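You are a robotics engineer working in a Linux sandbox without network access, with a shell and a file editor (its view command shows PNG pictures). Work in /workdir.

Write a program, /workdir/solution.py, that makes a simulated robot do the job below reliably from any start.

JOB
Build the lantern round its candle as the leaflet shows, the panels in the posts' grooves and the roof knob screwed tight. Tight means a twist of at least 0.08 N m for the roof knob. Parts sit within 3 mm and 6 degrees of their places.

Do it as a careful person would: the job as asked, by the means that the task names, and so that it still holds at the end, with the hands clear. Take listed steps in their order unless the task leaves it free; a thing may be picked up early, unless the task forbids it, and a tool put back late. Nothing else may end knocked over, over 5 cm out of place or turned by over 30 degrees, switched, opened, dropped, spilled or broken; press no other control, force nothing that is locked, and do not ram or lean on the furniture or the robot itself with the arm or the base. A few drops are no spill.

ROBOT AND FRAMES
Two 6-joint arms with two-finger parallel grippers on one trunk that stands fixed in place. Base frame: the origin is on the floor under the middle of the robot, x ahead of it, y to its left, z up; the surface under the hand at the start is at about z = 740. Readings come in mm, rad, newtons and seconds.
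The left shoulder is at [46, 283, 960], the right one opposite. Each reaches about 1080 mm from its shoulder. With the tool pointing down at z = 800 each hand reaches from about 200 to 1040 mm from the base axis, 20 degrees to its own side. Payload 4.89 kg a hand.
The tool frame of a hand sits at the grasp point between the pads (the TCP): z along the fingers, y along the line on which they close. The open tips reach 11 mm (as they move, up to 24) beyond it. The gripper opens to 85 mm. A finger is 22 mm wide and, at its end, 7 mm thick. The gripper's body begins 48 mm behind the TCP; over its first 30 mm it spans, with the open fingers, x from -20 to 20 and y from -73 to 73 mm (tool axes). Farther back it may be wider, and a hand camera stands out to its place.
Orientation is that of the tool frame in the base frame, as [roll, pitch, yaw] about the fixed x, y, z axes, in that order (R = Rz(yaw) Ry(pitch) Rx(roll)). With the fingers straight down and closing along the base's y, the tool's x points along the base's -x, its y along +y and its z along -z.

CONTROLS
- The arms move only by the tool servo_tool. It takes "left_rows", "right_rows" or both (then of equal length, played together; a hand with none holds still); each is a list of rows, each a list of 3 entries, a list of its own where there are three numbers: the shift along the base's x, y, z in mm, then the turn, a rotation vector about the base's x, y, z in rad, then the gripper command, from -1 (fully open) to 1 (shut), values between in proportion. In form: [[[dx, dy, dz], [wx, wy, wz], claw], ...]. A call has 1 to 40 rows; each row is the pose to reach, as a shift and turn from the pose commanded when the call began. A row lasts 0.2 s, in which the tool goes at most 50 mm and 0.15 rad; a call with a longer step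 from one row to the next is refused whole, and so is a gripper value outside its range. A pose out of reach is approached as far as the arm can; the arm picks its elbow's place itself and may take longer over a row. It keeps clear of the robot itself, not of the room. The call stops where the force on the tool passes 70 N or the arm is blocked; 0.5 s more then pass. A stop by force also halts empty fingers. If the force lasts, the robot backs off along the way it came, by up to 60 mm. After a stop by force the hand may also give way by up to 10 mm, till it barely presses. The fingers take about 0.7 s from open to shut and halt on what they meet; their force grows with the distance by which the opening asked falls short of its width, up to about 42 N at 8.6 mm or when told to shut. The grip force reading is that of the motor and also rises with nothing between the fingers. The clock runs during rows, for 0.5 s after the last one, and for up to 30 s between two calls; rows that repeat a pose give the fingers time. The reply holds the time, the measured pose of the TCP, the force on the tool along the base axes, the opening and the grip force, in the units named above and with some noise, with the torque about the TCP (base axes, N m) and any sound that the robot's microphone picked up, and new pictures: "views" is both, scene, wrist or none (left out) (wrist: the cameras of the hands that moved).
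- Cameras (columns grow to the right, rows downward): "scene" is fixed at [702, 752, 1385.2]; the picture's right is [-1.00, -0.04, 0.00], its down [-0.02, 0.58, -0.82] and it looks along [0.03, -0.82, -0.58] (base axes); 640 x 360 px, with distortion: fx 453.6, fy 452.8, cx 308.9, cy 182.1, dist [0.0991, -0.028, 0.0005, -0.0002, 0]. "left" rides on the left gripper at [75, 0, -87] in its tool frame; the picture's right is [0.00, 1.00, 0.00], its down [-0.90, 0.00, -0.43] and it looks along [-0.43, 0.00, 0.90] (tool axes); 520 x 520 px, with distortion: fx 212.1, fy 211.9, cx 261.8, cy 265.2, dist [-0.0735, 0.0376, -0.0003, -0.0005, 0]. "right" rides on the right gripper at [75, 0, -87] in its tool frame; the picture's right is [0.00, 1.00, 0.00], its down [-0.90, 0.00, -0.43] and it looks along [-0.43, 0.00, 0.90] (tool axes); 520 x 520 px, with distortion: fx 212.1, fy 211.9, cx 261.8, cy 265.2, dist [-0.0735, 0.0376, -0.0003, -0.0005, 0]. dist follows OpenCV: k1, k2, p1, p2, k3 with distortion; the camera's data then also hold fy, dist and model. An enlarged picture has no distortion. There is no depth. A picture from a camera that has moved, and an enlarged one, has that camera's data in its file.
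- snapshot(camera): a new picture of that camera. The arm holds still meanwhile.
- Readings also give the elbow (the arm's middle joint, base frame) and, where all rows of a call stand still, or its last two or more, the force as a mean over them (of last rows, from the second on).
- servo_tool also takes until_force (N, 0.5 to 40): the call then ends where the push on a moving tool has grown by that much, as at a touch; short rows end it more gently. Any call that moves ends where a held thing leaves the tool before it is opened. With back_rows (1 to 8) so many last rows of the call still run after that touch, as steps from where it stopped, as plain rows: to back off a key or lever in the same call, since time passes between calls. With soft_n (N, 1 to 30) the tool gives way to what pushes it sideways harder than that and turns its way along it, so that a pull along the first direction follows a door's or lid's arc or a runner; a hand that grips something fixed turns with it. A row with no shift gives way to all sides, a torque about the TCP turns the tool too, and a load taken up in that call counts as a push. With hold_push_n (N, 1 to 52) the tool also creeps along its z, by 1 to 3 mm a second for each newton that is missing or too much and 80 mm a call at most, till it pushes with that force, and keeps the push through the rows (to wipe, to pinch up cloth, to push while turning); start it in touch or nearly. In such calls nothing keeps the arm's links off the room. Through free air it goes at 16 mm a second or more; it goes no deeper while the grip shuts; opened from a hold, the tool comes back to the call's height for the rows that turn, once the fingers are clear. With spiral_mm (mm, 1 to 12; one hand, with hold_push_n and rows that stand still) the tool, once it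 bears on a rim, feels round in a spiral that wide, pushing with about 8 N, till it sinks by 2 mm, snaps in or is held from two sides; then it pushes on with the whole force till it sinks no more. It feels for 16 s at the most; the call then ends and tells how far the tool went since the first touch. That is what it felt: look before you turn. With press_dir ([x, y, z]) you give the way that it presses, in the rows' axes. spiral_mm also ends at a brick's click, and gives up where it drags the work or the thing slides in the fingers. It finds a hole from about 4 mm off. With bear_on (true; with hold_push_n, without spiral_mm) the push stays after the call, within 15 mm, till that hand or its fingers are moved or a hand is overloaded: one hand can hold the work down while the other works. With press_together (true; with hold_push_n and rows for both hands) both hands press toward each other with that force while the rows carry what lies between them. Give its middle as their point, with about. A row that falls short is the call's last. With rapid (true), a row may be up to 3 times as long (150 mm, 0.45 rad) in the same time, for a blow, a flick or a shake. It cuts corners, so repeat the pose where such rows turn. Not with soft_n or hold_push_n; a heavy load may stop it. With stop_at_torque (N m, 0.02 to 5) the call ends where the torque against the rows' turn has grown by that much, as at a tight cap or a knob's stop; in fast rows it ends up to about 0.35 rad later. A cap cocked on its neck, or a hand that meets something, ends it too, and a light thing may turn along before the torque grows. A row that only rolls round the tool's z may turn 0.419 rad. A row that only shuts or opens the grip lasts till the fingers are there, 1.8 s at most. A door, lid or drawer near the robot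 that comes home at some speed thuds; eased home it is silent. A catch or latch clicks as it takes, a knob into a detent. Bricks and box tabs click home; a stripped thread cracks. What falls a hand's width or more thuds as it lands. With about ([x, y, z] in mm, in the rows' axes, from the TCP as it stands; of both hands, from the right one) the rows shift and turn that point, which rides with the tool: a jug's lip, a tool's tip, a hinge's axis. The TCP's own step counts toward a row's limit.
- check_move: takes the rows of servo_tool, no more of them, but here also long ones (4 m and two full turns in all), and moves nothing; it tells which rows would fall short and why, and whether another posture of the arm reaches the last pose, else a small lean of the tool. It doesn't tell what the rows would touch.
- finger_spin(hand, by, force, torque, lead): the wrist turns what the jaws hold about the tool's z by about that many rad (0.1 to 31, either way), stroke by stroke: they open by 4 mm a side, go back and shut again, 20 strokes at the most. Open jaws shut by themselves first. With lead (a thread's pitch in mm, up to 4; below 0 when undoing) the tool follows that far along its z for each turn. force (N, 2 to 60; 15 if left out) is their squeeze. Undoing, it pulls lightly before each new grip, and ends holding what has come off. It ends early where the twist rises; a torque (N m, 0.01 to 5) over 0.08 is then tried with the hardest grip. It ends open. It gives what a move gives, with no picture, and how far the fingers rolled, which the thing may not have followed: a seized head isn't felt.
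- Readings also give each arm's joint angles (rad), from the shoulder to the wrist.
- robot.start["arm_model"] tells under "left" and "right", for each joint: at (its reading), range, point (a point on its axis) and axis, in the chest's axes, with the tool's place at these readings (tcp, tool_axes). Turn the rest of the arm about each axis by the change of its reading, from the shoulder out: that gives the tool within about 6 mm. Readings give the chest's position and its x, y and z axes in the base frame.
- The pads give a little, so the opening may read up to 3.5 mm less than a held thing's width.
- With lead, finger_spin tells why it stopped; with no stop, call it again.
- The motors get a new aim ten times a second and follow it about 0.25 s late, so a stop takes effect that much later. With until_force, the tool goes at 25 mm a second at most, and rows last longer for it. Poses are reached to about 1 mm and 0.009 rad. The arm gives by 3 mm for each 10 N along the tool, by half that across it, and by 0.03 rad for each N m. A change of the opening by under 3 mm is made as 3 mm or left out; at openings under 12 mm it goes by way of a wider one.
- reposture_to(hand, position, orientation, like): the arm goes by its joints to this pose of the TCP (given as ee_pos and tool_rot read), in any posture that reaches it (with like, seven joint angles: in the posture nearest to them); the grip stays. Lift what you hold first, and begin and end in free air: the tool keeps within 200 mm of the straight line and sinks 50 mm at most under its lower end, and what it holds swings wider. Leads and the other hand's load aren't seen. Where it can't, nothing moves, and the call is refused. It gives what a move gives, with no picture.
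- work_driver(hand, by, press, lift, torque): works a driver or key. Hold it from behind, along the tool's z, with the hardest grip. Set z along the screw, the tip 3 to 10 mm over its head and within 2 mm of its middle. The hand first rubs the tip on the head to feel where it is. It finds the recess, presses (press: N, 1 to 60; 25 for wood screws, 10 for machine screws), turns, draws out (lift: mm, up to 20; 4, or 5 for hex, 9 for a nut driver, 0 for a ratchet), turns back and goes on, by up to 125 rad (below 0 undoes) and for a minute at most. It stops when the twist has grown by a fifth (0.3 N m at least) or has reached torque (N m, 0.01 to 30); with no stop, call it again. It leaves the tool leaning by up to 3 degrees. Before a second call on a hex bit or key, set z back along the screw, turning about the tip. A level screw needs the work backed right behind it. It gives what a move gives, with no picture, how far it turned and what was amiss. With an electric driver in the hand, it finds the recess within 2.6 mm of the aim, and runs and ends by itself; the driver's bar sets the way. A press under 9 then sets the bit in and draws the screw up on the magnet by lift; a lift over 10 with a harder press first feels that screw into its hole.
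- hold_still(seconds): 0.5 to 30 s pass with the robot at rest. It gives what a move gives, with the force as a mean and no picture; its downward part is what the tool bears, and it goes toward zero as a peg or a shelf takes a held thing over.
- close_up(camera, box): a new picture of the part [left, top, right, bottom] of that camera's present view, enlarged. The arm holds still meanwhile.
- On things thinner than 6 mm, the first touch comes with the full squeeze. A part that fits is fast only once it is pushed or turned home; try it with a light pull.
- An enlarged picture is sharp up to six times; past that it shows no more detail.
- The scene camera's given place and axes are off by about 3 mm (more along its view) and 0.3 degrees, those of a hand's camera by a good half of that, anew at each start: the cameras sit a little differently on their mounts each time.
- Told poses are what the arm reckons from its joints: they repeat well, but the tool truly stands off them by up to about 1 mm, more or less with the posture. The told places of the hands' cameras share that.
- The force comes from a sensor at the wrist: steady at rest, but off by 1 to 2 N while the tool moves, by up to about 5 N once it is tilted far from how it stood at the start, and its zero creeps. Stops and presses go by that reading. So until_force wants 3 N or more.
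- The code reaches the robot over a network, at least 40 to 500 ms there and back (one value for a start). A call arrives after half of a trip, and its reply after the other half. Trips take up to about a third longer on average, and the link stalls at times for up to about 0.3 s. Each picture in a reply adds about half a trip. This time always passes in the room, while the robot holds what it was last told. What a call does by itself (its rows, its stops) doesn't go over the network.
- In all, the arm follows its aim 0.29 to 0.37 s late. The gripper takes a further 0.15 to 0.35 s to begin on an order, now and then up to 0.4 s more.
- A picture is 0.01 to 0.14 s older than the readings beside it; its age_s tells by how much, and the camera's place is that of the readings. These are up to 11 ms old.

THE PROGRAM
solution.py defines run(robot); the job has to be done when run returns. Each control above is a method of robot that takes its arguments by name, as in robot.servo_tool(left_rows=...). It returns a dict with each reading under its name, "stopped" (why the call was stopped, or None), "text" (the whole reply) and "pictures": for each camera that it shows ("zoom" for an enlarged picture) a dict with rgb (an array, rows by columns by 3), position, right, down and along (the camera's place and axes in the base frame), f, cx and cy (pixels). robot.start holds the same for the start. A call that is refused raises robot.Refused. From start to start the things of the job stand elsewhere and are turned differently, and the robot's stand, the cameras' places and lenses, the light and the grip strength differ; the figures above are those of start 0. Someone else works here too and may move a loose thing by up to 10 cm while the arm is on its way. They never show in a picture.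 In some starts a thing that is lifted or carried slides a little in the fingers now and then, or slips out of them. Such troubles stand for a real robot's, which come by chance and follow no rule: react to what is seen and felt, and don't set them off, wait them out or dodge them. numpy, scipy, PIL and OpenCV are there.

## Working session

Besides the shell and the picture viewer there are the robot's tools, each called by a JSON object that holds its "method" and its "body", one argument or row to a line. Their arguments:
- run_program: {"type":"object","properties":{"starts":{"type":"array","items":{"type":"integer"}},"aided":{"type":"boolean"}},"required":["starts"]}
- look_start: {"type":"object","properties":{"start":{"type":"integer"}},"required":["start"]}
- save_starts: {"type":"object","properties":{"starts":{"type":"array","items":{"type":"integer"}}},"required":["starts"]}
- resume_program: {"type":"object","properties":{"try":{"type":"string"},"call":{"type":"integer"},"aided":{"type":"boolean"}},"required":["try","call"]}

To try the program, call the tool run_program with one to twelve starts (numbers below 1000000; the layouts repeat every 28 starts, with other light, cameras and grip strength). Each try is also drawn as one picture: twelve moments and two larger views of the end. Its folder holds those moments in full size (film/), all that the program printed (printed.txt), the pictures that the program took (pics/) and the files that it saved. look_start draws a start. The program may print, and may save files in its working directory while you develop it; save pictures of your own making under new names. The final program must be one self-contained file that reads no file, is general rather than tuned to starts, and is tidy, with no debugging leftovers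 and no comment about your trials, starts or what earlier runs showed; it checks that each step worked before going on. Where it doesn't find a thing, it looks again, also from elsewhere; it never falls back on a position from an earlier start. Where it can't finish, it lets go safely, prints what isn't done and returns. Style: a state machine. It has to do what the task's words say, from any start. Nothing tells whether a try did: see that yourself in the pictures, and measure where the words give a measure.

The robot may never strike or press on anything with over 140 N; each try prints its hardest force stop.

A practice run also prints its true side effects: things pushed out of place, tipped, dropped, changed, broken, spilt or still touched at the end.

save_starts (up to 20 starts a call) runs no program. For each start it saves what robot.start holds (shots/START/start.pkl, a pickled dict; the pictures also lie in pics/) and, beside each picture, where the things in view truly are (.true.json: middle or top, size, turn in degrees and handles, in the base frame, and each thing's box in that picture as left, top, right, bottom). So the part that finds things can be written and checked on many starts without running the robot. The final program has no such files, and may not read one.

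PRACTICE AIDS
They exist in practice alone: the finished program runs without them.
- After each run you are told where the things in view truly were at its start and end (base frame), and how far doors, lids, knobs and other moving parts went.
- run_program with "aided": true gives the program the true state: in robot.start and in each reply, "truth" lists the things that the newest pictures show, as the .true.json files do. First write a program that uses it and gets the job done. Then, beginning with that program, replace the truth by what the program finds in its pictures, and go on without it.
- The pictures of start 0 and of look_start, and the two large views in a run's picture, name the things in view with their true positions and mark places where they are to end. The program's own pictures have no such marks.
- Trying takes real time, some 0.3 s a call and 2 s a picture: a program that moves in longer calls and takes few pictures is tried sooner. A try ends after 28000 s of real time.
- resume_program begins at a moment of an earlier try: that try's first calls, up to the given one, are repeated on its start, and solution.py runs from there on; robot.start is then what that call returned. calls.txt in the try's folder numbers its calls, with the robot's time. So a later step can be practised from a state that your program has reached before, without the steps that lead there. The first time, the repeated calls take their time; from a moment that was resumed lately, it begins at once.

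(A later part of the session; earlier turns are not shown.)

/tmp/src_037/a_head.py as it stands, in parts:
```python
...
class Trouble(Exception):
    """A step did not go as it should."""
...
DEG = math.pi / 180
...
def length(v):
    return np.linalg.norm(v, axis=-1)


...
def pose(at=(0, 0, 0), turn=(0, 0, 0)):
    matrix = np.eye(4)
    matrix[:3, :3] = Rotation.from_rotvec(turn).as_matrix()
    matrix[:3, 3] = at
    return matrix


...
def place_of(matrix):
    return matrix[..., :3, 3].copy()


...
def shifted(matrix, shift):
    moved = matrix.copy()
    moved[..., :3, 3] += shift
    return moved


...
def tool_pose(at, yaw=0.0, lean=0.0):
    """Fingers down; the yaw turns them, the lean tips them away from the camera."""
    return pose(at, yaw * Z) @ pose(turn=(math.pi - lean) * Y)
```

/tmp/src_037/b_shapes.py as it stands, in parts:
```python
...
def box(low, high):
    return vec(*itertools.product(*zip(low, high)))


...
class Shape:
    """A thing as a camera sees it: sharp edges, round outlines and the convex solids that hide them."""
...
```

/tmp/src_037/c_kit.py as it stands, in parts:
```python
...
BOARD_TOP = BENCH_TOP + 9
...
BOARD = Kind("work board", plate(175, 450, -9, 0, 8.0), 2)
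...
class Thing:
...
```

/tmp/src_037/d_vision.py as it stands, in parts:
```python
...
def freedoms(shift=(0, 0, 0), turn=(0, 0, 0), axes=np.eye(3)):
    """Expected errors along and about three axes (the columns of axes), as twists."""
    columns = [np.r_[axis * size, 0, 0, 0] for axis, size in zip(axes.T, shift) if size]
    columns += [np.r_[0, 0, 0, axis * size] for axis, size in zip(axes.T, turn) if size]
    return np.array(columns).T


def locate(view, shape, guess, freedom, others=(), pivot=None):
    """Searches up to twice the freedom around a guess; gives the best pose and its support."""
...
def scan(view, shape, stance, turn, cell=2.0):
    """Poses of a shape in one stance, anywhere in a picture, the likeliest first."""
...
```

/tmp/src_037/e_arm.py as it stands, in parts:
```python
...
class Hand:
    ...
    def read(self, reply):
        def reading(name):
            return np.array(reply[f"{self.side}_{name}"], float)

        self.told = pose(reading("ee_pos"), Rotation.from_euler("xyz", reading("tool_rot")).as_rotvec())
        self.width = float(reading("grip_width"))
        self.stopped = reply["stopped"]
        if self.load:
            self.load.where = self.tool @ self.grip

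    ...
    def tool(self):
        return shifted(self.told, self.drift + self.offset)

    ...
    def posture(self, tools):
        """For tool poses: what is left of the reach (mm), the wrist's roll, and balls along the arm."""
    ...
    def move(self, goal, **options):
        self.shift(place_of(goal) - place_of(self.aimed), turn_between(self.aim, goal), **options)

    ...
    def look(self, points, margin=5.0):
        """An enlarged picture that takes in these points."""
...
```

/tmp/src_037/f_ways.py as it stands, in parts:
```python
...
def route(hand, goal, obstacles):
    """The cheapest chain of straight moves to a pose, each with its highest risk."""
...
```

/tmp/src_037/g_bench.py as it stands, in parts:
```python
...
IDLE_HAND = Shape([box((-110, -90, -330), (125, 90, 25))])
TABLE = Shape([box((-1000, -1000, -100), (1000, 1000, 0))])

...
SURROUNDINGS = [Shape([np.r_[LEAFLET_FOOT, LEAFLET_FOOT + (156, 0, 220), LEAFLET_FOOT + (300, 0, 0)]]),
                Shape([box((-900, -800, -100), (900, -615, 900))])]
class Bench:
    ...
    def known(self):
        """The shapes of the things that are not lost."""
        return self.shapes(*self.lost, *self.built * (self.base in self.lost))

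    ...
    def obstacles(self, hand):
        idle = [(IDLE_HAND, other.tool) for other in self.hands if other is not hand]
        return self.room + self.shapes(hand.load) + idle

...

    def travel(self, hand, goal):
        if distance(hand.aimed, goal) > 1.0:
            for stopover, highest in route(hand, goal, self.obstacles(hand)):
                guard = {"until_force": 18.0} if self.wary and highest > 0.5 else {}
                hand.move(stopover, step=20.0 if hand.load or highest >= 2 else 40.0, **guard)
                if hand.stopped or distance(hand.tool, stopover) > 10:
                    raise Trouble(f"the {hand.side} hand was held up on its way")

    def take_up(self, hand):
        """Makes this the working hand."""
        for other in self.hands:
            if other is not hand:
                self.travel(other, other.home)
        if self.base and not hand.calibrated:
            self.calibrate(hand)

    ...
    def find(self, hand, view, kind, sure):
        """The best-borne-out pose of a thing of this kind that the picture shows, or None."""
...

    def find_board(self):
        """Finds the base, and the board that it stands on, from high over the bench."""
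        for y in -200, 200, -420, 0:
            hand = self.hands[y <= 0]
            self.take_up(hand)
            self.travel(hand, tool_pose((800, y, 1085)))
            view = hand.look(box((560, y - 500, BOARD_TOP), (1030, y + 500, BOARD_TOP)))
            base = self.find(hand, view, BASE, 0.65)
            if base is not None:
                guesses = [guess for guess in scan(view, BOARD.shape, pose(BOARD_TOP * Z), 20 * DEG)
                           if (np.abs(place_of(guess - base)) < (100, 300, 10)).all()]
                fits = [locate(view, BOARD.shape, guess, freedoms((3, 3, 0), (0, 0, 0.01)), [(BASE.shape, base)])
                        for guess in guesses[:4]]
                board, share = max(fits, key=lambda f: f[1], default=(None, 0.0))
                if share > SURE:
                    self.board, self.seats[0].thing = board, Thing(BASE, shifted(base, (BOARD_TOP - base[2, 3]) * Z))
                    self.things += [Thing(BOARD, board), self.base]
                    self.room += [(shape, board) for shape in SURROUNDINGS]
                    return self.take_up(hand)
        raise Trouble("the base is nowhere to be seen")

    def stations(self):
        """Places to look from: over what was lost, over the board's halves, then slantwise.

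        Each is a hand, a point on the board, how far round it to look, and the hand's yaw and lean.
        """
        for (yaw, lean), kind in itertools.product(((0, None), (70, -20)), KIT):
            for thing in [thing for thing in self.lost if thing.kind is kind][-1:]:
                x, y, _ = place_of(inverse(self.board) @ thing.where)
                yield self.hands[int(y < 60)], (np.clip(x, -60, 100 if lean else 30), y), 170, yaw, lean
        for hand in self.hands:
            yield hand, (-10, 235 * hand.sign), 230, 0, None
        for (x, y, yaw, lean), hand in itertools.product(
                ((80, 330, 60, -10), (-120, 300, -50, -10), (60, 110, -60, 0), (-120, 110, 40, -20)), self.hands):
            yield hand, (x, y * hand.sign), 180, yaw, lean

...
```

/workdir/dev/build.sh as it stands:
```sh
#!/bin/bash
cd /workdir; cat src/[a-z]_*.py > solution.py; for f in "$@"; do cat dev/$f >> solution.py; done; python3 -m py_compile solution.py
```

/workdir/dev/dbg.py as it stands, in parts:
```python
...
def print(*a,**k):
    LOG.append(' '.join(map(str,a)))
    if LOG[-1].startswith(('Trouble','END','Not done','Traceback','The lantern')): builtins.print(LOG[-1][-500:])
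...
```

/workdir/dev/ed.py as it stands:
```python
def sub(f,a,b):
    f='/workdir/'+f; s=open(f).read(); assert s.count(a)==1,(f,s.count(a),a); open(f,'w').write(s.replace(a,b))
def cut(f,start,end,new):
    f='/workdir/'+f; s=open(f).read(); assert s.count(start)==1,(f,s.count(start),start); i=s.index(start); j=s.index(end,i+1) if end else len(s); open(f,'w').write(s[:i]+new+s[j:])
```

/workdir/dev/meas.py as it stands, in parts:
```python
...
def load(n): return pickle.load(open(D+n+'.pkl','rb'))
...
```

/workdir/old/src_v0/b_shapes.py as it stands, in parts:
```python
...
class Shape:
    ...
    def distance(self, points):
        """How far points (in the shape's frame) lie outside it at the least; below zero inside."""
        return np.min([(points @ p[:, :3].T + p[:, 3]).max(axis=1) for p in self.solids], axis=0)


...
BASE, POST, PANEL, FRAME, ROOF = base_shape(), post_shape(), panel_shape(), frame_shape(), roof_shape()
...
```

```bash
cd /workdir; python3 - <<'E'
import sys; sys.path.insert(0,'dev')
from ed import *
cut('src/g_bench.py','    def find_board(self):','    def stations(self):','''    def find_board(self):
        """Finds the base, and the board that it stands on, from high over the bench.

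        The camera is not yet calibrated, so the board is sought at the height at which the base seems to stand.
        """
        for y, sure in (-200, 0.84), (200, 0.84), (-420, 0.8), (0, 0.75):
            hand = self.hands[y <= 0]
            self.take_up(hand)
            self.travel(hand, tool_pose((800, y, 1085)))
            view = hand.look(box((560, y - 500, BOARD_TOP), (1030, y + 500, BOARD_TOP)))
            base = self.find(hand, view, BASE, 0.65)
            if base is not None:
                guesses = [guess for guess in scan(view, BOARD.shape, pose(base[2, 3] * Z), 20 * DEG)
                           if (np.abs(place_of(guess - base)) < (100, 300, 10)).all()]
                fits = [locate(view, BOARD.shape, guess, freedoms((3, 3, 1), (0, 0, 0.01)), [(BASE.shape, base)])
                        for guess in guesses[:4]]
                board, share = max(fits, key=lambda f: f[1] - length(place_of(f[0] - base)) / 3000, default=(None, 0.0))
                if share > sure:
                    self.board, base = (shifted(where, (BOARD_TOP - where[2, 3]) * Z) for where in (board, base))
                    self.seats[0].thing = Thing(BASE, base)
                    self.things += [Thing(BOARD, self.board), self.base]
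                    self.room += [(shape, self.board) for shape in SURROUNDINGS]
                    return self.take_up(hand)
        raise Trouble("the base is nowhere to be seen")

''')
cut('src/g_bench.py','    def travel(self, hand, goal):','    def take_up(self, hand):','''    def travel(self, hand, goal):
        """Goes to a pose, round all that is known. Where the arm meets the room, it backs off and keeps out."""
        if distance(hand.aimed, goal) > 1.0:
            for stopover, highest in route(hand, goal, self.obstacles(hand)):
                start, guard = hand.aimed, {"until_force": 18.0} if self.wary and highest > 0.5 else {}
                hand.move(stopover, step=20.0 if hand.load or highest >= 2 else 40.0, **guard)
                if hand.stopped and hand.leant:
                    self.room += [(BUMP, pose(centre)) for centre in hand.posture(hand.tool[None])[2][0, :-1]]
                    hand.move(start, step=20.0)
                if hand.stopped or distance(hand.tool, stopover) > 10:
                    raise Trouble(f"the {hand.side} hand was held up on its way")

''')
sub('src/g_bench.py','''TABLE = Shape(''','''BUMP = Shape([box((-5, -5, -5), (5, 5, 5))])
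TABLE = Shape(''')
sub('src/e_arm.py','''        self.stopped = reply["stopped"]
''','''        self.stopped, self.leant = reply["stopped"], "leant on" in reply["text"]
''')
E
awk 'length>120 {print FILENAME": "FNR}' src/*.py; python3 -c "
import pickle; s=pickle.load(open('shots/0/start.pkl','rb')); print(list(s)); print(s.get('text','')[:200])"; sed -n 1,134p src/b_shapes.py | grep -n "class Shape" -A48
```

```text
['stopped', 'text', 'time_s', 'left_ee_pos', 'left_tool_rot', 'left_wrist_force', 'left_ft_torque', 'left_grip_width', 'left_finger_force', 'left_joint angles', 'left_elbow', 'right_ee_pos', 'right_tool_rot', 'right_wrist_force', 'right_ft_torque', 'right_grip_width', 'right_finger_force', 'right_joint angles', 'right_elbow', 'chest position', 'chest axes', 'pictures', 'arm_model']
time_s: 0.0
left_ee_pos: [663.2, 221.3, 1049.3]
left_tool_rot: [3.141, 0.0, 3.141]
left_wrist_force: [0.0, 0.0, 0.0]
left_ft_torque: [0.0, 0.0, 0.0]
left_grip_width: 85.1
left_finger_force: 0.0
left_j
47:class Shape:
48-    """A thing as a camera sees it: sharp edges, round outlines and the convex solids that hide them."""
49-
50-    def __init__(self, solids=(), edges=(), spacing=3.0, rounds=(), hollow=False):
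51-        self.solids, self.edges, self.spacing, self.rounds = list(solids), list(edges), spacing, list(rounds)
52-        hulls = self.solids + [corners[::3] for corners in self.rounds if not hollow]
53-        self.planes = [np.unique(ConvexHull(corners).equations.round(6), axis=0) for corners in hulls]
54-        self.corners = np.vstack(hulls)
55-        self.low, self.high = self.corners.min(axis=0), self.corners.max(axis=0)
56-        self.middle = (self.low + self.high) / 2
57-        self.points, self.tangents = sample(self.edges, spacing)
58-        skin = np.r_[self.corners, self.points]
59-        self.skin = skin[np.unique(skin // 12, axis=0, return_index=True)[1]]
60-
61-    def outline(self, eye):
62-        """Edge points and directions for an eye given in the shape's own frame."""
63-        segments = []
64-        for corners in self.rounds:
65-            seen = Rotation.align_vectors([Z], [corners.mean(axis=0) - eye])[0].apply(corners - eye)
66-            segments += loop(corners[ConvexHull(seen[:, :2] / seen[:, 2:]).vertices])
67-        points, tangents = sample(segments, self.spacing)
68-        return np.r_[self.points, points], np.r_[self.tangents, tangents]
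69-
70-    def hides(self, eye, points, skin=0.4):
71-        """Which sight lines from the eye to the points pass through the shape (all in its frame)."""
72-        hidden = np.zeros(len(points), bool)
73-        for planes in self.planes:
74-            start = planes[:, :3] @ eye + planes[:, 3] + skin
75-            slope = (points - eye) @ planes[:, :3].T
76-            slope[np.abs(slope) < 1e-9] = 1e-9
77-            crossing = -start / slope
78-            enter = np.where(slope < 0, crossing, 0).max(axis=1)
79-            leave = np.where(slope > 0, crossing, 1).min(axis=1)
80-            hidden |= np.maximum(enter, 0) < np.minimum(leave, 1)
81-        return hidden
82-
83-    def gap(self, points, radii, enough):
84-        """How far balls (in the shape's frame) stay off it at the least; below zero they cut into it."""
85-        gaps = length(np.maximum(np.maximum(self.low - points, points - self.high), 0))
86-        near = gaps - radii < enough
87-        depths = np.min([(points[near] @ p[:, :3].T + p[:, 3]).max(axis=1) for p in self.planes], axis=0)
88-        gaps[near] = np.where(gaps[near] > 0, np.maximum(gaps[near], depths), depths)
89-        return gaps - radii
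90-
91-
92-def merged(items):
93-    """One shape from several, each given with its pose."""
94-    def gathered(name):
95-        return [carry(where, piece) for shape, where in items for piece in getattr(shape, name)]
```

```bash
cd /workdir; python3 - <<'E'
import sys; sys.path.insert(0,'dev')
from ed import *
sub('src/g_bench.py','''                if hand.stopped and hand.leant:
                    self.room += [(BUMP, pose(centre)) for centre in hand.posture(hand.tool[None])[2][0, :-1]]
                    hand.move(start, step=20.0)
                if hand.stopped or distance(hand.tool, stopover) > 10:
''','''                if hand.stopped or distance(hand.tool, stopover) > 10:
                    if hand.leant:
                        self.room += [(BUMP, pose(centre)) for centre in hand.posture(hand.tool[None])[2][0, :-1]]
                        hand.move(start, step=20.0)
''')
E
cat > dev/stop_rec.py <<'E'
_NR=[0]
def STOP_AT(b,name):
    _NR[0]+=name=='recover'
    return _NR[0]>=4 or name=='view_seat'
E
python3 dev/res.py 037_start134 14 && dev/build.sh dbg.py _res.py stop_rec.py
```

```text
survey
```

{"method": "resume_program", "body": {
  "try": "037_start134",
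  "call": 14,
  "aided": true
}}

```text
start 134: the program ran to its end; ended at 331 s after 78 calls; force stops 0; side effects: none; picture: runs/038_start134/film.png
truly, at the start (base frame, mm): candle dish middle [873.0, -234.0, 757.0], turned -134.0 degrees; pillar candle middle [886.0, -321.0, 787.0], turned -21.0 degrees; corner post middle [852.0, 213.0, 823.0], turned -90.0 degrees; crossed panel middle [770.0, 350.0, 810.0], turned -90.0 degrees; corner post middle [852.0, 147.0, 823.0], turned -180.0 degrees; crossed panel middle [820.0, 350.0, 810.0], turned -90.0 degrees; corner post middle [918.0, 213.0, 823.0], turned 0.0 degrees; crossed panel middle [870.0, 350.0, 810.0], turned -90.0 degrees; corner post middle [918.0, 147.0, 823.0], turned -90.0 degrees; crossed panel middle [920.0, 350.0, 810.0], turned -90.0 degrees; top frame middle [718.0, 177.0, 758.0], turned -90.0 degrees; lantern roof middle [725.0, -205.0, 792.0], turned -90.0 degrees; cupola dome middle [721.0, -411.0, 756.0], turned -109.0 degrees; roof knob middle [890.0, -400.0, 762.0], turned 170.0 degrees; lantern base middle [775.0, -15.0, 764.0], turned -90.0 degrees
truly, at the end (base frame, mm): candle dish middle [873.0, -234.0, 757.0], turned -134.0 degrees; pillar candle middle [886.0, -321.0, 787.0], turned -21.0 degrees; corner post middle [852.0, 213.0, 823.0], turned -90.0 degrees; crossed panel middle [770.0, 350.0, 810.0], turned -90.0 degrees; corner post middle [852.0, 147.0, 823.0], turned -180.0 degrees; crossed panel middle [820.0, 350.0, 810.0], turned -90.0 degrees; corner post middle [918.0, 213.0, 823.0], turned 0.0 degrees; crossed panel middle [870.0, 350.0, 810.0], turned -90.0 degrees; corner post middle [918.0, 147.0, 823.0], turned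 -90.0 degrees; crossed panel middle [920.0, 350.0, 810.0], turned -90.0 degrees; top frame middle [718.0, 177.0, 758.0], turned -90.0 degrees; lantern roof middle [725.0, -205.0, 792.0], turned -90.0 degrees; cupola dome middle [721.0, -411.0, 756.0], turned -109.0 degrees; roof knob middle [890.0, -400.0, 762.0], turned 170.0 degrees; lantern base middle [775.0, -15.0, 764.0], turned -90.0 degrees
Trouble: the right hand was held up on its way
Not done: dish not in its place; candle not in its place; post not in its place; post not in its place; post not in its place; post not in its place; panel not in its place; panel not in its place; panel not in its place; panel not in its place; top frame not in its place; roof not in its place; dome not in its place; knob not in its place; roof knob not tight
END 92 calls 46 pics t331 r337 built 1
```

```bash
cd /workdir; grep -v "^    v\|TRUE" runs/038_start134/log.txt | cut -c1-200; dev/build.sh; python3 dev/sim.py 0 3 6 | cut -c1-200
```

```text
[14 t0 r12] survey
  calibrated left [-0.69 -0.01  2.15] [-0.06  0.15 -0.02] [-0.   -0.   -0.59] [774.16 -13.87 749.  ] y-0.2 t[0. 0.]
      >> 137.6 ['the right forearm leant on something, up to 62 N', 'stopped in row 11 (right hand): the arm was blocked; the commanded pose is now the measured one']
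Trouble: the right hand was held up on its way
[56 t142 r150] recover
[56 t142 r150] survey
[92 t331 r337] choose
Not done: dish not in its place; candle not in its place; post not in its place; post not in its place; post not in its place; post not in its place; panel not in its place; panel not in its place; pa
END 92 calls 46 pics t331 r337 built 1
0 (14, 'bringpost') (15, 'bringpanel') di:r7/108 ca:r0/141 po:r2/38 po:l0/42 po:l0/26 po:l0/36 pa:l1/18L30 pa:l1/26 pa:l1/51 pa:l0/33 to:l8/107 ro:r0/123 do:r7/59 kn:r10/67
3 (4, 'enterknob') (5, 'lowerpanel') di:r7/18 ca:r0/80 po:l2/26L38 po:l0/17 po:l2/24 po:l0/47 pa:l1/16L-30 pa:l1/17 pa:l1/32 pa:l6/3T to:l8/89 ro:r0/58 do:r7/47 kn:r10/4
6 (6, 'bringknob') (15, 'bringpanel') di:r7/26 ca:r0/107 po:l2/35 po:l0/80 po:l0/44 po:l0/68 pa:l1/13 pa:l1/43 pa:l1/51 pa:l0/86 to:l8/154 ro:l0/76 do:r7/22 kn:r10/21
```

```bash
cd /workdir; python3 dev/st4.py '037*' 2>&1 | cut -c1-220 | head -80
```

```text
37_start133 |can <p042:c2 0.76>0.88 r0> <b043:c2 0.66>0.91 r1> |pos P17 P16 |pos P17 |pan <e115:c2 0.70>0.80 r0> |pan L3.2 <l130:c2 0.56>0.90 r0>
37_start134 
37_start135 |can <p045:c2 0.86>0.94 r1> |pos <p080:c2 0.86>0.94 r0> snd-1.4 |pan <p113:c2 0.71>0.79 r0> <e117:c2 0.80>0.91 r1> |pan <e128:c2 0.84>0.91 r0> <e131:c2 0.76>0.88 r0> |roo <p145:c2 0.71>0.77 r1>
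37_start136 |dis <p039:c2 0.86>0.94 r0> |can <p047:c2 0.88>0.96 r1> |pos P17 P17 |pan <p117:c2 0.64>0.74 r0> |top <p141:c2 0.91>0.99 r0>
37_start137 |can <p046:c2 0.73>0.90 r1> |pos <p063:c0 0.64>0.64 r0> |pan <p114:c2 0.75>0.84 r0> <e118:c2 0.83>0.91 r0> |roo <e148:c0 0.68>0.68 r0>
37_start138 |can <p052:c3 0.72>0.94 r1> |pos <p079:c2 0.84>0.94 r0> snd-1.4 <s081:c2 0.87>0.93 r0> |pos <p088:c2 0.77>0.93 r0> snd-1.4 <s090:c2 0.86>0.97 r0> |pan <e138:c2 0.86>0.93 r0> |roo <p153:c2 0.67>0.80 r0> |dom <
37_start139 |dis <p033:c2 0.88>0.96 r0> |can <p041:c2 0.87>0.95 r1> |pos <p049:c2 0.84>0.94 r1> <e052:c2 0.87>0.93 r1> |pan <e113:c2 0.81>0.91 r0> <e114:c1 0.87>0.93 r0> |pan <e126:c2 0.72>0.87 r0>
37_start140 |can <p041:c2 0.74>0.89 r1> |pan <p085:c2 0.77>0.86 r0> |pan <e113:c2 0.87>0.93 r0> <e114:c2 0.78>0.90 r0> |pan <e125:c2 0.86>0.95 r0> <e126:c2 0.77>0.89 r0> <e127:c2 0.84>0.95 r0> |top <p133:c2 0.86>0.98 r0>
37_start141 |can <p041:c2 0.79>0.89 r1> |pos P17 |pos <b069:c2 0.72>0.86 r0> <s070:c2 0.80>0.86 r0> |pos <p077:c2 0.80>0.91 r0> snd-1.2 |pan <e103:c2 0.81>0.90 r0> |pan <e128:c1 0.86>0.92 r1> |kno <s160:c2 0.94>1.00 r0>
37_start142 |can <p043:c2 0.70>0.92 r1> |pan snd6.1 |pan <e128:c2 0.80>0.90 r0> |kno <b161:c2 0.74>0.98 r0> snd-1.3
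37_start143 |can <p041:c2 0.87>0.97 r2> |pos P16 |pos <b078:c2 0.84>0.94 r1> |pan <p086:c2 0.82>0.91 r0> <b087:c1 0.80>0.89 r1> <s088:c2 0.83>0.91 r0> <e089:c2 0.83>0.89 r0> <e090:c2 0.79>0.89 r0> P115 P115 P115 <e094:c2
37_start144 |can <p041:c2 0.71>0.90 r0> |pos <p067:c2 0.83>0.92 r0> snd-1.6 <s069:c2 0.89>0.97 r0> |pan <p085:c2 0.81>0.91 r0> <e089:c1 0.82>0.88 r0> |pan <e126:c2 0.74>0.84 r0> |roo <p141:c2 0.71>0.79 r1>
```

```bash
cd /workdir; dev/build.sh dbg.py; rm -rf /tmp/src_039; cp -r src /tmp/src_039; cp solution.py /tmp/good_039.py
```

```text
(no output)
```

{"method": "run_program", "body": {
  "starts": [145,146,147,148,149,150,151,152,153,154,155,156]
}}

```text
start 145: the program ran to its end; ended at 1265 s after 512 calls; force stops 0; side effects: none; picture: runs/039_start145/film.png
truly, at the start (base frame, mm): candle dish middle [975.0, -311.0, 754.0], turned 62.0 degrees; pillar candle middle [718.0, -319.0, 787.0], turned 11.0 degrees; corner post middle [852.0, 263.0, 823.0], turned -90.0 degrees; crossed panel middle [770.0, 400.0, 810.0], turned -90.0 degrees; corner post middle [852.0, 197.0, 823.0], turned 180.0 degrees; crossed panel middle [820.0, 400.0, 810.0], turned -90.0 degrees; corner post middle [918.0, 263.0, 823.0], turned 0.0 degrees; crossed panel middle [870.0, 400.0, 810.0], turned -90.0 degrees; corner post middle [918.0, 197.0, 823.0], turned -90.0 degrees; crossed panel middle [920.0, 400.0, 810.0], turned -90.0 degrees; top frame middle [718.0, 227.0, 758.0], turned -90.0 degrees; lantern roof middle [725.0, -155.0, 792.0], turned -90.0 degrees; cupola dome middle [841.0, -217.0, 756.0], turned -5.0 degrees; roof knob middle [755.0, -379.0, 762.0], turned -136.0 degrees; lantern base middle [775.0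, 35.0, 764.0], turned -90.0 degrees; lantern work board middle [785.0, 35.0, 754.0], turned -90.0 degrees
truly, at the end (base frame, mm): candle dish middle [775.0, 35.0, 781.0], turned 62.0 degrees; pillar candle middle [775.0, 35.0, 816.0], turned 12.0 degrees; corner post middle [717.0, 93.0, 831.0], turned -90.0 degrees; crossed panel middle [717.0, 36.0, 836.0], turned 90.0 degrees; corner post middle [833.0, -23.0, 831.0], turned 90.0 degrees; crossed panel middle [775.0, -23.0, 836.0], turned -180.0 degrees; corner post middle [717.0, -23.0, 831.0], turned 0.0 degrees; crossed panel middle [775.0, 93.0, 836.0], turned -180.0 degrees; corner post middle [833.0, 93.0, 831.0], turned 180.0 degrees; crossed panel middle [833.0, 36.0, 836.0], turned 90.0 degrees; top frame middle [776.0, 35.0, 904.0], turned -90.0 degrees; lantern roof middle [776.0, 36.0, 948.0], turned -89.0 degrees; cupola dome middle [776.0, 35.0, 974.0], turned -24.0 degrees; roof knob middle [776.0, 35.0, 994.0], turned -173.0 degrees
The lantern is built and its knob is tight.
END 512 calls 167 pics t1265 r2356 built 15

start 146: the program ran to its end; ended at 1245 s after 523 calls; force stops 0; side effects: none; picture: runs/039_start146/film.png
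truly, at the start (base frame, mm): candle dish middle [924.0, -171.0, 757.0], turned 127.0 degrees; pillar candle middle [804.0, -276.0, 787.0], turned -65.0 degrees; corner post middle [852.0, 263.0, 823.0], turned -90.0 degrees; crossed panel middle [770.0, 400.0, 810.0], turned -90.0 degrees; corner post middle [852.0, 197.0, 823.0], turned -180.0 degrees; crossed panel middle [820.0, 400.0, 810.0], turned -90.0 degrees; corner post middle [918.0, 263.0, 823.0], turned 0.0 degrees; crossed panel middle [870.0, 400.0, 810.0], turned -90.0 degrees; corner post middle [918.0, 197.0, 823.0], turned -90.0 degrees; crossed panel middle [920.0, 400.0, 810.0], turned -90.0 degrees; top frame middle [718.0, 227.0, 758.0], turned -90.0 degrees; lantern roof middle [725.0, -155.0, 792.0], turned -90.0 degrees; cupola dome middle [780.0, -376.0, 756.0], turned 52.0 degrees; roof knob middle [935.0, -276.0, 762.0], turned 1.0 degrees; lantern base middle [775.0, 35.0, 764.0], turned -90.0 degrees; lantern work board middle [785.0, 35.0, 754.0], turned -90.0 degrees
truly, at the end (base frame, mm): candle dish middle [775.0, 36.0, 781.0], turned 103.0 degrees; pillar candle middle [775.0, 36.0, 816.0], turned -65.0 degrees; corner post middle [717.0, 93.0, 831.0], turned -90.0 degrees; crossed panel middle [717.0, 34.0, 836.0], turned 90.0 degrees; corner post middle [833.0, -23.0, 831.0], turned 90.0 degrees; crossed panel middle [775.0, -23.0, 836.0], turned -180.0 degrees; corner post middle [717.0, -23.0, 831.0], turned 0.0 degrees; crossed panel middle [775.0, 93.0, 836.0], turned -180.0 degrees; corner post middle [833.0, 93.0, 831.0], turned -179.0 degrees; crossed panel middle [833.0, 35.0, 836.0], turned 90.0 degrees; top frame middle [775.0, 35.0, 904.0], turned -90.0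 degrees; lantern roof middle [775.0, 35.0, 948.0], turned -89.0 degrees; cupola dome middle [775.0, 34.0, 974.0], turned 72.0 degrees; roof knob middle [775.0, 35.0, 994.0], turned -114.0 degrees
The lantern is built and its knob is tight.
END 523 calls 171 pics t1245 r2341 built 15

start 147: the program ran to its end; ended at 1045 s after 546 calls; force stops 0; side effects: none; picture: runs/039_start147/film.png
truly, at the start (base frame, mm): candle dish middle [953.0, -438.0, 757.0], turned 95.0 degrees; pillar candle middle [907.0, -586.0, 787.0], turned 67.0 degrees; corner post middle [852.0, 63.0, 823.0], turned -90.0 degrees; crossed panel middle [770.0, 200.0, 810.0], turned -90.0 degrees; corner post middle [852.0, -3.0, 823.0], turned -180.0 degrees; crossed panel middle [820.0, 200.0, 810.0], turned -90.0 degrees; corner post middle [918.0, 63.0, 823.0], turned 0.0 degrees; crossed panel middle [870.0, 200.0, 810.0], turned -90.0 degrees; corner post middle [918.0, -3.0, 823.0], turned -90.0 degrees; crossed panel middle [920.0, 200.0, 810.0], turned -90.0 degrees; top frame middle [718.0, 27.0, 758.0], turned -90.0 degrees; lantern roof middle [725.0, -355.0, 792.0], turned -90.0 degrees; cupola dome middle [850.0, -407.0, 756.0], turned 55.0 degrees; roof knob middle [829.0, -588.0, 762.0], turned -167.0 degrees; lantern base middle [775.0, -165.0, 764.0], turned -90.0 degrees; lantern work board middle [785.0, -165.0, 754.0], turned -90.0 degrees
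truly, at the end (base frame, mm): candle dish middle [776.0, -165.0, 781.0], turned 101.0 degrees; pillar candle middle [776.0, -165.0, 816.0], turned 57.0 degrees; corner post middle [833.0, -107.0, 831.0], turned 180.0 degrees; crossed panel middle [833.0, -166.0, 836.0], turned -90.0 degrees; corner post middle [833.0, -223.0, 831.0], turned 90.0 degrees; crossed panel middle [820.0, 200.0, 810.0], turned -90.0 degrees; corner post middle [717.0, -223.0, 831.0], turned 1.0 degrees; crossed panel middle [774.0, -107.0, 836.0], turned 0.0 degrees; corner post middle [717.0, -107.0, 831.0], turned -90.0 degrees; crossed panel middle [986.0, 146.0, 759.0], turned -115.0 degrees; top frame middle [718.0, 27.0, 758.0], turned -90.0 degrees; lantern roof middle [725.0, -355.0, 792.0], turned -90.0 degrees; cupola dome middle [850.0, -407.0, 756.0], turned 55.0 degrees; roof knob middle [829.0, -588.0, 762.0], turned -167.0 degrees
Trouble: the panel has left the fingers
Trouble: the fingers have not closed on the panel
Not done: panel not in its place; panel not in its place; top frame not in its place; roof not in its place; dome not in its place; knob not in its place; roof knob not tight
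END 546 calls 254 pics t1045 r1866 built 9

start 148: the program ran to its end; ended at 1193 s after 513 calls; force stops 0; side effects: none; picture: runs/039_start148/film.png
truly, at the start (base frame, mm): candle dish middle [880.0, -215.0, 757.0], turned -90.0 degrees; pillar candle middle [916.0, -317.0, 787.0], turned -131.0 degrees; corner post middle [852.0, 163.0, 823.0], turned -90.0 degrees; crossed panel middle [770.0, 300.0, 810.0], turned -90.0 degrees; corner post middle [852.0, 97.0, 823.0], turned -180.0 degrees; crossed panel middle [820.0, 300.0, 810.0], turned -90.0 degrees; corner post middle [918.0, 163.0, 823.0], turned 0.0 degrees; crossed panel middle [870.0, 300.0, 810.0], turned -90.0 degrees; corner post middle [918.0, 97.0, 823.0], turned -90.0 degrees; crossed panel middle [920.0, 300.0, 810.0], turned -90.0 degrees; top frame middle [718.0, 127.0, 758.0], turned -90.0 degrees; lantern roof middle [725.0, -255.0, 792.0], turned -90.0 degrees; cupola dome middle [710.0, -424.0, 756.0], turned 147.0 degrees; roof knob middle [848.0, -490.0, 762.0], turned 117.0 degrees; lantern base middle [775.0, -65.0, 764.0], turned -90.0 degrees; lantern work board middle [785.0, -65.0, 754.0], turned -90.0 degrees
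truly, at the end (base frame, mm): candle dish middle [774.0, -65.0, 781.0], turned -85.0 degrees; corner post middle [717.0, -123.0, 831.0], turned 0.0 degrees; crossed panel middle [775.0, -7.0, 836.0], turned -180.0 degrees; corner post middle [717.0, -7.0, 831.0], turned -90.0 degrees; crossed panel middle [717.0, -65.0, 836.0], turned 90.0 degrees; corner post middle [833.0, -123.0, 831.0], turned 90.0 degrees; crossed panel middle [775.0, -123.0, 836.0], turned -180.0 degrees; corner post middle [833.0, -7.0, 831.0], turned 180.0 degrees; crossed panel middle [833.0, -65.0, 836.0], turned -90.0 degrees; top frame middle [775.0, -65.0, 904.0], turned -90.0 degrees; lantern roof middle [775.0, -65.0, 948.0], turned -89.0 degrees; cupola dome middle [775.0, -64.0, 974.0], turned 168.0 degrees; roof knob middle [775.0, -65.0, 994.0], turned 75.0 degrees
The lantern is built and its knob is tight.
END 513 calls 164 pics t1193 r2226 built 15

start 149: the program ran to its end; ended at 1388 s after 513 calls; force stops 0; side effects: none; picture: runs/039_start149/film.png
truly, at the start (base frame, mm): candle dish middle [880.0, -215.0, 757.0], turned -90.0 degrees; pillar candle middle [798.0, -479.0, 787.0], turned 115.0 degrees; corner post middle [852.0, 163.0, 823.0], turned -90.0 degrees; crossed panel middle [770.0, 300.0, 810.0], turned -90.0 degrees; corner post middle [852.0, 97.0, 823.0], turned -180.0 degrees; crossed panel middle [820.0, 300.0, 810.0], turned -90.0 degrees; corner post middle [918.0, 163.0, 823.0], turned 0.0 degrees; crossed panel middle [870.0, 300.0, 810.0], turned -90.0 degrees; corner post middle [918.0, 97.0, 823.0], turned -90.0 degrees; crossed panel middle [920.0, 300.0, 810.0], turned -90.0 degrees; top frame middle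 [718.0, 127.0, 758.0], turned -90.0 degrees; lantern roof middle [725.0, -255.0, 792.0], turned -90.0 degrees; cupola dome middle [880.0, -427.0, 756.0], turned -94.0 degrees; roof knob middle [739.0, -362.0, 762.0], turned -25.0 degrees; lantern base middle [775.0, -65.0, 764.0], turned -90.0 degrees; lantern work board middle [785.0, -65.0, 754.0], turned -90.0 degrees
truly, at the end (base frame, mm): candle dish middle [775.0, -64.0, 781.0], turned -90.0 degrees; pillar candle middle [775.0, -64.0, 816.0], turned 115.0 degrees; corner post middle [717.0, -123.0, 831.0], turned -1.0 degrees; crossed panel middle [833.0, -65.0, 836.0], turned 90.0 degrees; corner post middle [717.0, -7.0, 831.0], turned -90.0 degrees; crossed panel middle [717.0, -65.0, 836.0], turned 90.0 degrees; corner post middle [833.0, -123.0, 831.0], turned 90.0 degrees; crossed panel middle [775.0, -123.0, 836.0], turned -180.0 degrees; corner post middle [833.0, -7.0, 831.0], turned 180.0 degrees; crossed panel middle [775.0, -7.0, 836.0], turned 180.0 degrees; top frame middle [775.0, -65.0, 904.0], turned -90.0 degrees; lantern roof middle [775.0, -65.0, 948.0], turned -90.0 degrees; cupola dome middle [774.0, -65.0, 974.0], turned -74.0 degrees; roof knob middle [775.0, -65.0, 994.0], turned -77.0 degrees
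The lantern is built and its knob is tight.
END 513 calls 163 pics t1388 r2344 built 15

start 150: the program ran to its end; ended at 4857 s after 1313 calls; force stops 0; side effects: none; picture: runs/039_start150/film.png
truly, at the start (base frame, mm): candle dish middle [968.0, -237.0, 755.0], turned 145.0 degrees; pillar candle middle [880.0, -205.0, 787.0], turned -90.0 degrees; corner post middle [852.0, 263.0, 823.0], turned -90.0 degrees; crossed panel middle [770.0, 400.0, 810.0], turned -90.0 degrees; corner post middle [852.0, 197.0, 823.0], turned -180.0 degrees; crossed panel middle [820.0, 400.0, 810.0], turned -90.0 degrees; corner post middle [918.0, 263.0, 823.0], turned 0.0 degrees; crossed panel middle [870.0, 400.0, 810.0], turned -90.0 degrees; corner post middle [918.0, 197.0, 823.0], turned -90.0 degrees; crossed panel middle [920.0, 400.0, 810.0], turned -90.0 degrees; top frame middle [718.0, 227.0, 758.0], turned -90.0 degrees; lantern roof middle [725.0, -155.0, 792.0], turned -90.0 degrees; cupola dome middle [746.0, -388.0, 756.0], turned 162.0 degrees; roof knob middle [823.0, -336.0, 762.0], turned 63.0 degrees; lantern base middle [775.0, 35.0, 764.0], turned -90.0 degrees
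truly, at the end (base frame, mm): candle dish middle [775.0, 35.0, 781.0], turned 127.0 degrees; pillar candle middle [776.0, 35.0, 816.0], turned -90.0 degrees; corner post middle [717.0, 93.0, 831.0], turned -90.0 degrees; crossed panel middle [770.0, 400.0, 810.0], turned -90.0 degrees; corner post middle [833.0, -23.0, 831.0], turned 90.0 degrees; crossed panel middle [820.0, 400.0, 810.0], turned -90.0 degrees; corner post middle [895.0, 229.0, 839.0], turned 0.0 degrees; crossed panel middle [870.0, 400.0, 810.0], turned -90.0 degrees; corner post middle [833.0, 93.0, 831.0], turned 180.0 degrees; crossed panel middle [920.0, 400.0, 810.0], turned -90.0 degrees; top frame middle [718.0, 227.0, 758.0], turned -90.0 degrees; lantern roof middle [725.0, -155.0, 792.0], turned -90.0 degrees; cupola dome middle [746.0, -388.0, 756.0], turned 162.0 degrees; roof knob middle [823.0, -336.0, 762.0], turned 63.0 degrees
Trouble: the post has left the fingers
Trouble: the post is not to be found
Trouble: the post is not to be found
Trouble: the post is not to be found
Trouble: the post is not to be found
Trouble: the post is not to be found
Trouble: the post is not to be found
Trouble: the post is not to be found
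Trouble: the post is not to be found
Trouble: the post is not to be found
Trouble: the post is not to be found
Trouble: the post is not to be found
Not done: post not in its place; panel not in its place; panel not in its place; panel not in its place; panel not in its place; top frame not in its place; roof not in its place; dome not in its place; knob not in its place; roof knob not tight
END 1313 calls 890 pics t4857 r8110 built 6

start 151: the program ran to its end; ended at 1205 s after 520 calls; force stops 0; side effects: none; picture: runs/039_start151/film.png
truly, at the start (base frame, mm): candle dish middle [858.0, -184.0, 757.0], turned 116.0 degrees; pillar candle middle [708.0, -278.0, 787.0], turned 16.0 degrees; corner post middle [852.0, 263.0, 823.0], turned -90.0 degrees; crossed panel middle [770.0, 400.0, 810.0], turned -90.0 degrees; corner post middle [852.0, 197.0, 823.0], turned -180.0 degrees; crossed panel middle [820.0, 400.0, 810.0], turned -90.0 degrees; corner post middle [918.0, 263.0, 823.0], turned 0.0 degrees; crossed panel middle [870.0, 400.0, 810.0], turned -90.0 degrees; corner post middle [918.0, 197.0, 823.0], turned -90.0 degrees; crossed panel middle [920.0, 400.0, 810.0], turned -90.0 degrees; top frame middle [718.0, 227.0, 758.0], turned -90.0 degrees; lantern roof middle [725.0, -155.0, 792.0], turned -90.0 degrees; cupola dome middle [823.0, -405.0, 756.0], turned -106.0 degrees; roof knob middle [851.0, -318.0, 762.0], turned 11.0 degrees; lantern base middle [775.0, 35.0, 764.0], turned -90.0 degrees
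truly, at the end (base frame, mm): candle dish middle [775.0, 36.0, 781.0], turned 116.0 degrees; pillar candle middle [776.0, 36.0, 816.0], turned 16.0 degrees; corner post middle [717.0, 93.0, 831.0], turned -89.0 degrees; crossed panel middle [717.0, 34.0, 836.0], turned 90.0 degrees; corner post middle [833.0, -23.0, 831.0], turned 91.0 degrees; crossed panel middle [775.0, 93.0, 836.0], turned -180.0 degrees; corner post middle [717.0, -23.0, 831.0], turned 0.0 degrees; crossed panel middle [775.0, -23.0, 836.0], turned -180.0 degrees; corner post middle [833.0, 93.0, 831.0], turned -179.0 degrees; crossed panel middle [833.0, 35.0, 836.0], turned 90.0 degrees; top frame middle [775.0, 35.0, 904.0], turned -89.0 degrees; lantern roof middle [775.0, 35.0, 948.0], turned -88.0 degrees; cupola dome middle [775.0, 35.0, 974.0], turned -84.0 degrees; roof knob middle [775.0, 35.0, 994.0], turned -21.0 degrees
The lantern is built and its knob is tight.
END 520 calls 171 pics t1205 r2255 built 15

start 152: the program ran to its end; ended at 1210 s after 512 calls; force stops 0; side effects: none; picture: runs/039_start152/film.png
truly, at the start (base frame, mm): candle dish middle [865.0, -251.0, 757.0], turned -3.0 degrees; pillar candle middle [849.0, -330.0, 787.0], turned 88.0 degrees; corner post middle [852.0, 163.0, 823.0], turned -90.0 degrees; crossed panel middle [770.0, 300.0, 810.0], turned -90.0 degrees; corner post middle [852.0, 97.0, 823.0], turned -180.0 degrees; crossed panel middle [820.0, 300.0, 810.0], turned -90.0 degrees; corner post middle [918.0, 163.0, 823.0], turned 0.0 degrees; crossed panel middle [870.0, 300.0, 810.0], turned -90.0 degrees; corner post middle [918.0, 97.0, 823.0], turned -90.0 degrees; crossed panel middle [920.0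, 300.0, 810.0], turned -90.0 degrees; top frame middle [718.0, 127.0, 758.0], turned -90.0 degrees; lantern roof middle [725.0, -255.0, 792.0], turned -90.0 degrees; cupola dome middle [943.0, -403.0, 756.0], turned -10.0 degrees; roof knob middle [770.0, -394.0, 762.0], turned 29.0 degrees; door middle [0.0, -722.0, 999.0], turned to 0.0 degrees (shut 0.0, open 100.0)
truly, at the end (base frame, mm): candle dish middle [775.0, -64.0, 781.0], turned 76.0 degrees; pillar candle middle [775.0, -64.0, 816.0], turned 88.0 degrees; corner post middle [833.0, -7.0, 831.0], turned 180.0 degrees; crossed panel middle [833.0, -65.0, 836.0], turned 90.0 degrees; corner post middle [833.0, -123.0, 831.0], turned 90.0 degrees; crossed panel middle [775.0, -7.0, 836.0], turned -180.0 degrees; corner post middle [717.0, -123.0, 831.0], turned 0.0 degrees; crossed panel middle [717.0, -65.0, 836.0], turned 90.0 degrees; corner post middle [717.0, -7.0, 831.0], turned -90.0 degrees; crossed panel middle [775.0, -123.0, 836.0], turned -180.0 degrees; top frame middle [775.0, -65.0, 904.0], turned -90.0 degrees; lantern roof middle [775.0, -65.0, 948.0], turned -91.0 degrees; cupola dome middle [775.0, -64.0, 974.0], turned 8.0 degrees; roof knob middle [775.0, -65.0, 994.0], turned -10.0 degrees
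truly, parts that move: door turns from 0 (shut) to 100 (open) degrees: 0 at the start, 0 to 0 on the way, 0 at the end
The lantern is built and its knob is tight.
END 512 calls 170 pics t1210 r2305 built 15

start 153: the program ran to its end; ended at 1312 s after 523 calls; force stops 0; side effects: none; picture: runs/039_start153/film.png
truly, at the start (base frame, mm): candle dish middle [622.0, -37.0, 757.0], turned 85.0 degrees; pillar candle middle [745.0, -352.0, 787.0], turned 176.0 degrees; corner post middle [852.0, 263.0, 823.0], turned -90.0 degrees; crossed panel middle [770.0, 400.0, 810.0], turned -90.0 degrees; corner post middle [852.0, 197.0, 823.0], turned -180.0 degrees; crossed panel middle [820.0, 400.0, 810.0], turned -90.0 degrees; corner post middle [918.0, 263.0, 823.0], turned 0.0 degrees; crossed panel middle [870.0, 400.0, 810.0], turned -90.0 degrees; corner post middle [918.0, 197.0, 823.0], turned -90.0 degrees; crossed panel middle [920.0, 400.0, 810.0], turned -90.0 degrees; top frame middle [718.0, 227.0, 758.0], turned -90.0 degrees; lantern roof middle [725.0, -155.0, 792.0], turned -90.0 degrees; cupola dome middle [876.0, -223.0, 756.0], turned 36.0 degrees; roof knob middle [940.0, -298.0, 762.0], turned -44.0 degrees; lantern base middle [775.0, 35.0, 764.0], turned -90.0 degrees; lantern work board middle [785.0, 35.0, 754.0], turned -90.0 degrees
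truly, at the end (base frame, mm): candle dish middle [775.0, 35.0, 781.0], turned 105.0 degrees; pillar candle middle [776.0, 35.0, 816.0], turned 175.0 degrees; corner post middle [717.0, 93.0, 831.0], turned -90.0 degrees; crossed panel middle [775.0, 93.0, 836.0], turned -180.0 degrees; corner post middle [833.0, -23.0, 831.0], turned 90.0 degrees; crossed panel middle [717.0, 35.0, 836.0], turned 90.0 degrees; corner post middle [717.0, -23.0, 831.0], turned 0.0 degrees; crossed panel middle [775.0, -23.0, 836.0], turned -180.0 degrees; corner post middle [833.0, 93.0, 831.0], turned -180.0 degrees; crossed panel middle [833.0, 35.0, 836.0], turned 90.0 degrees; top frame middle [775.0, 35.0, 904.0], turned -90.0 degrees; lantern roof middle [775.0, 35.0, 948.0], turned -90.0 degrees; cupola dome middle [775.0, 35.0, 974.0], turned 16.0 degrees; roof knob middle [775.0, 35.0, 994.0], turned -158.0 degrees
The lantern is built and its knob is tight.
END 523 calls 171 pics t1312 r2391 built 15

start 154: the program ran to its end; ended at 1217 s after 529 calls; force stops 0; side effects: none; picture: runs/039_start154/film.png
truly, at the start (base frame, mm): candle dish middle [954.0, -268.0, 757.0], turned 82.0 degrees; pillar candle middle [851.0, -368.0, 787.0], turned -43.0 degrees; corner post middle [852.0, 263.0, 823.0], turned -90.0 degrees; crossed panel middle [770.0, 400.0, 810.0], turned -90.0 degrees; corner post middle [852.0, 197.0, 823.0], turned -180.0 degrees; crossed panel middle [820.0, 400.0, 810.0], turned -90.0 degrees; corner post middle [918.0, 263.0, 823.0], turned 0.0 degrees; crossed panel middle [870.0, 400.0, 810.0], turned -90.0 degrees; corner post middle [918.0, 197.0, 823.0], turned -90.0 degrees; crossed panel middle [920.0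, 400.0, 810.0], turned -90.0 degrees; top frame middle [718.0, 227.0, 758.0], turned -90.0 degrees; lantern roof middle [725.0, -155.0, 792.0], turned -90.0 degrees; cupola dome middle [736.0, -350.0, 756.0], turned 4.0 degrees; roof knob middle [733.0, -269.0, 762.0], turned 114.0 degrees; lantern base middle [775.0, 35.0, 764.0], turned -90.0 degrees
truly, at the end (base frame, mm): candle dish middle [775.0, 35.0, 781.0], turned 80.0 degrees; pillar candle middle [776.0, 35.0, 816.0], turned -44.0 degrees; corner post middle [717.0, 93.0, 831.0], turned -90.0 degrees; crossed panel middle [717.0, 35.0, 836.0], turned 90.0 degrees; corner post middle [833.0, -23.0, 831.0], turned 90.0 degrees; crossed panel middle [775.0, -23.0, 836.0], turned -180.0 degrees; corner post middle [717.0, -23.0, 831.0], turned 0.0 degrees; crossed panel middle [775.0, 93.0, 836.0], turned -180.0 degrees; corner post middle [833.0, 93.0, 831.0], turned 180.0 degrees; crossed panel middle [833.0, 36.0, 836.0], turned 90.0 degrees; top frame middle [775.0, 35.0, 904.0], turned -90.0 degrees; lantern roof middle [775.0, 35.0, 948.0], turned -89.0 degrees; cupola dome middle [775.0, 36.0, 974.0], turned 44.0 degrees; roof knob middle [775.0, 35.0, 994.0], turned -4.0 degrees
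The lantern is built and its knob is tight.
END 529 calls 169 pics t1217 r2331 built 15

start 155: the program ran to its end; ended at 2852 s after 1432 calls; force stops 0; side effects: none; picture: runs/039_start155/film.png
truly, at the start (base frame, mm): candle dish middle [676.0, -26.0, 757.0], turned -162.0 degrees; pillar candle middle [900.0, -273.0, 787.0], turned -76.0 degrees; corner post middle [902.0, 213.0, 823.0], turned -90.0 degrees; crossed panel middle [820.0, 350.0, 810.0], turned -90.0 degrees; corner post middle [902.0, 147.0, 823.0], turned -180.0 degrees; crossed panel middle [870.0, 350.0, 810.0], turned -90.0 degrees; corner post middle [968.0, 213.0, 823.0], turned 0.0 degrees; crossed panel middle [920.0, 350.0, 810.0], turned -90.0 degrees; corner post middle [968.0, 147.0, 823.0], turned -90.0 degrees; crossed panel middle [970.0, 350.0, 810.0], turned -90.0 degrees; top frame middle [768.0, 177.0, 758.0], turned -90.0 degrees; lantern roof middle [775.0, -205.0, 792.0], turned -90.0 degrees; cupola dome middle [959.0, -371.0, 756.0], turned 34.0 degrees; lantern base middle [825.0, -15.0, 764.0], turned -90.0 degrees; lantern work board middle [835.0, -15.0, 754.0], turned -90.0 degrees
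truly, at the end (base frame, mm): candle dish middle [825.0, -16.0, 781.0], turned -164.0 degrees; pillar candle middle [825.0, -15.0, 816.0], turned -76.0 degrees; corner post middle [767.0, 43.0, 831.0], turned -90.0 degrees; crossed panel middle [798.0, 337.0, 772.0], turned -16.0 degrees; corner post middle [883.0, -73.0, 831.0], turned 90.0 degrees; crossed panel middle [883.0, -16.0, 836.0], turned 90.0 degrees; corner post middle [767.0, -73.0, 831.0], turned 0.0 degrees; crossed panel middle [825.0, -73.0, 836.0], turned -180.0 degrees; corner post middle [883.0, 43.0, 831.0], turned -180.0 degrees; crossed panel middle [826.0, 43.0, 836.0], turned 0.0 degrees; top frame middle [768.0, 177.0, 758.0], turned -90.0 degrees; lantern roof middle [775.0, -205.0, 792.0], turned -90.0 degrees; cupola dome middle [959.0, -371.0, 756.0], turned 34.0 degrees; roof knob middle [878.0, -396.0, 762.0], turned -114.0 degrees
Trouble: the dish has left the fingers
Trouble: the panel does not come down on its seat
Trouble: the panel does not come down on its seat
Trouble: the panel has left the fingers
Not done: panel not in its place; top frame not in its place; roof not in its place; dome not in its place; knob not in its place; roof knob not tight
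END 1432 calls 768 pics t2852 r4184 built 10

start 156: the program ran to its end; ended at 1214 s after 508 calls; force stops 0; side effects: none; picture: runs/039_start156/film.png
truly, at the start (base frame, mm): candle dish middle [880.0, -215.0, 757.0], turned -90.0 degrees; pillar candle middle [880.0, -305.0, 787.0], turned -90.0 degrees; corner post middle [852.0, 163.0, 823.0], turned -90.0 degrees; crossed panel middle [770.0, 300.0, 810.0], turned -90.0 degrees; corner post middle [852.0, 97.0, 823.0], turned -180.0 degrees; crossed panel middle [820.0, 300.0, 810.0], turned -90.0 degrees; corner post middle [918.0, 163.0, 823.0], turned 0.0 degrees; crossed panel middle [870.0, 300.0, 810.0], turned -90.0 degrees; corner post middle [918.0, 97.0, 823.0], turned -90.0 degrees; crossed panel middle [920.0, 300.0, 810.0], turned -90.0 degrees; top frame middle [718.0, 127.0, 758.0], turned -90.0 degrees; lantern roof middle [725.0, -255.0, 792.0], turned -90.0 degrees; cupola dome middle [871.0, -423.0, 756.0], turned 147.0 degrees; roof knob middle [744.0, -457.0, 762.0], turned -113.0 degrees; lantern base middle [775.0, -65.0, 764.0], turned -90.0 degrees; lantern work board middle [785.0, -65.0, 754.0], turned -90.0 degrees
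truly, at the end (base frame, mm): candle dish middle [775.0, -64.0, 781.0], turned -10.0 degrees; pillar candle middle [775.0, -64.0, 816.0], turned -90.0 degrees; corner post middle [717.0, -123.0, 831.0], turned 0.0 degrees; crossed panel middle [833.0, -66.0, 836.0], turned 90.0 degrees; corner post middle [717.0, -7.0, 831.0], turned -90.0 degrees; crossed panel middle [775.0, -123.0, 836.0], turned -180.0 degrees; corner post middle [833.0, -123.0, 831.0], turned 90.0 degrees; crossed panel middle [717.0, -65.0, 836.0], turned 90.0 degrees; corner post middle [833.0, -7.0, 831.0], turned -180.0 degrees; crossed panel middle [775.0, -7.0, 836.0], turned -180.0 degrees; top frame middle [775.0, -65.0, 904.0], turned -90.0 degrees; lantern roof middle [775.0, -65.0, 948.0], turned -89.0 degrees; cupola dome middle [775.0, -66.0, 974.0], turned 169.0 degrees; roof knob middle [775.0, -65.0, 994.0], turned -148.0 degrees
The lantern is built and its knob is tight.
END 508 calls 163 pics t1214 r2279 built 15
```

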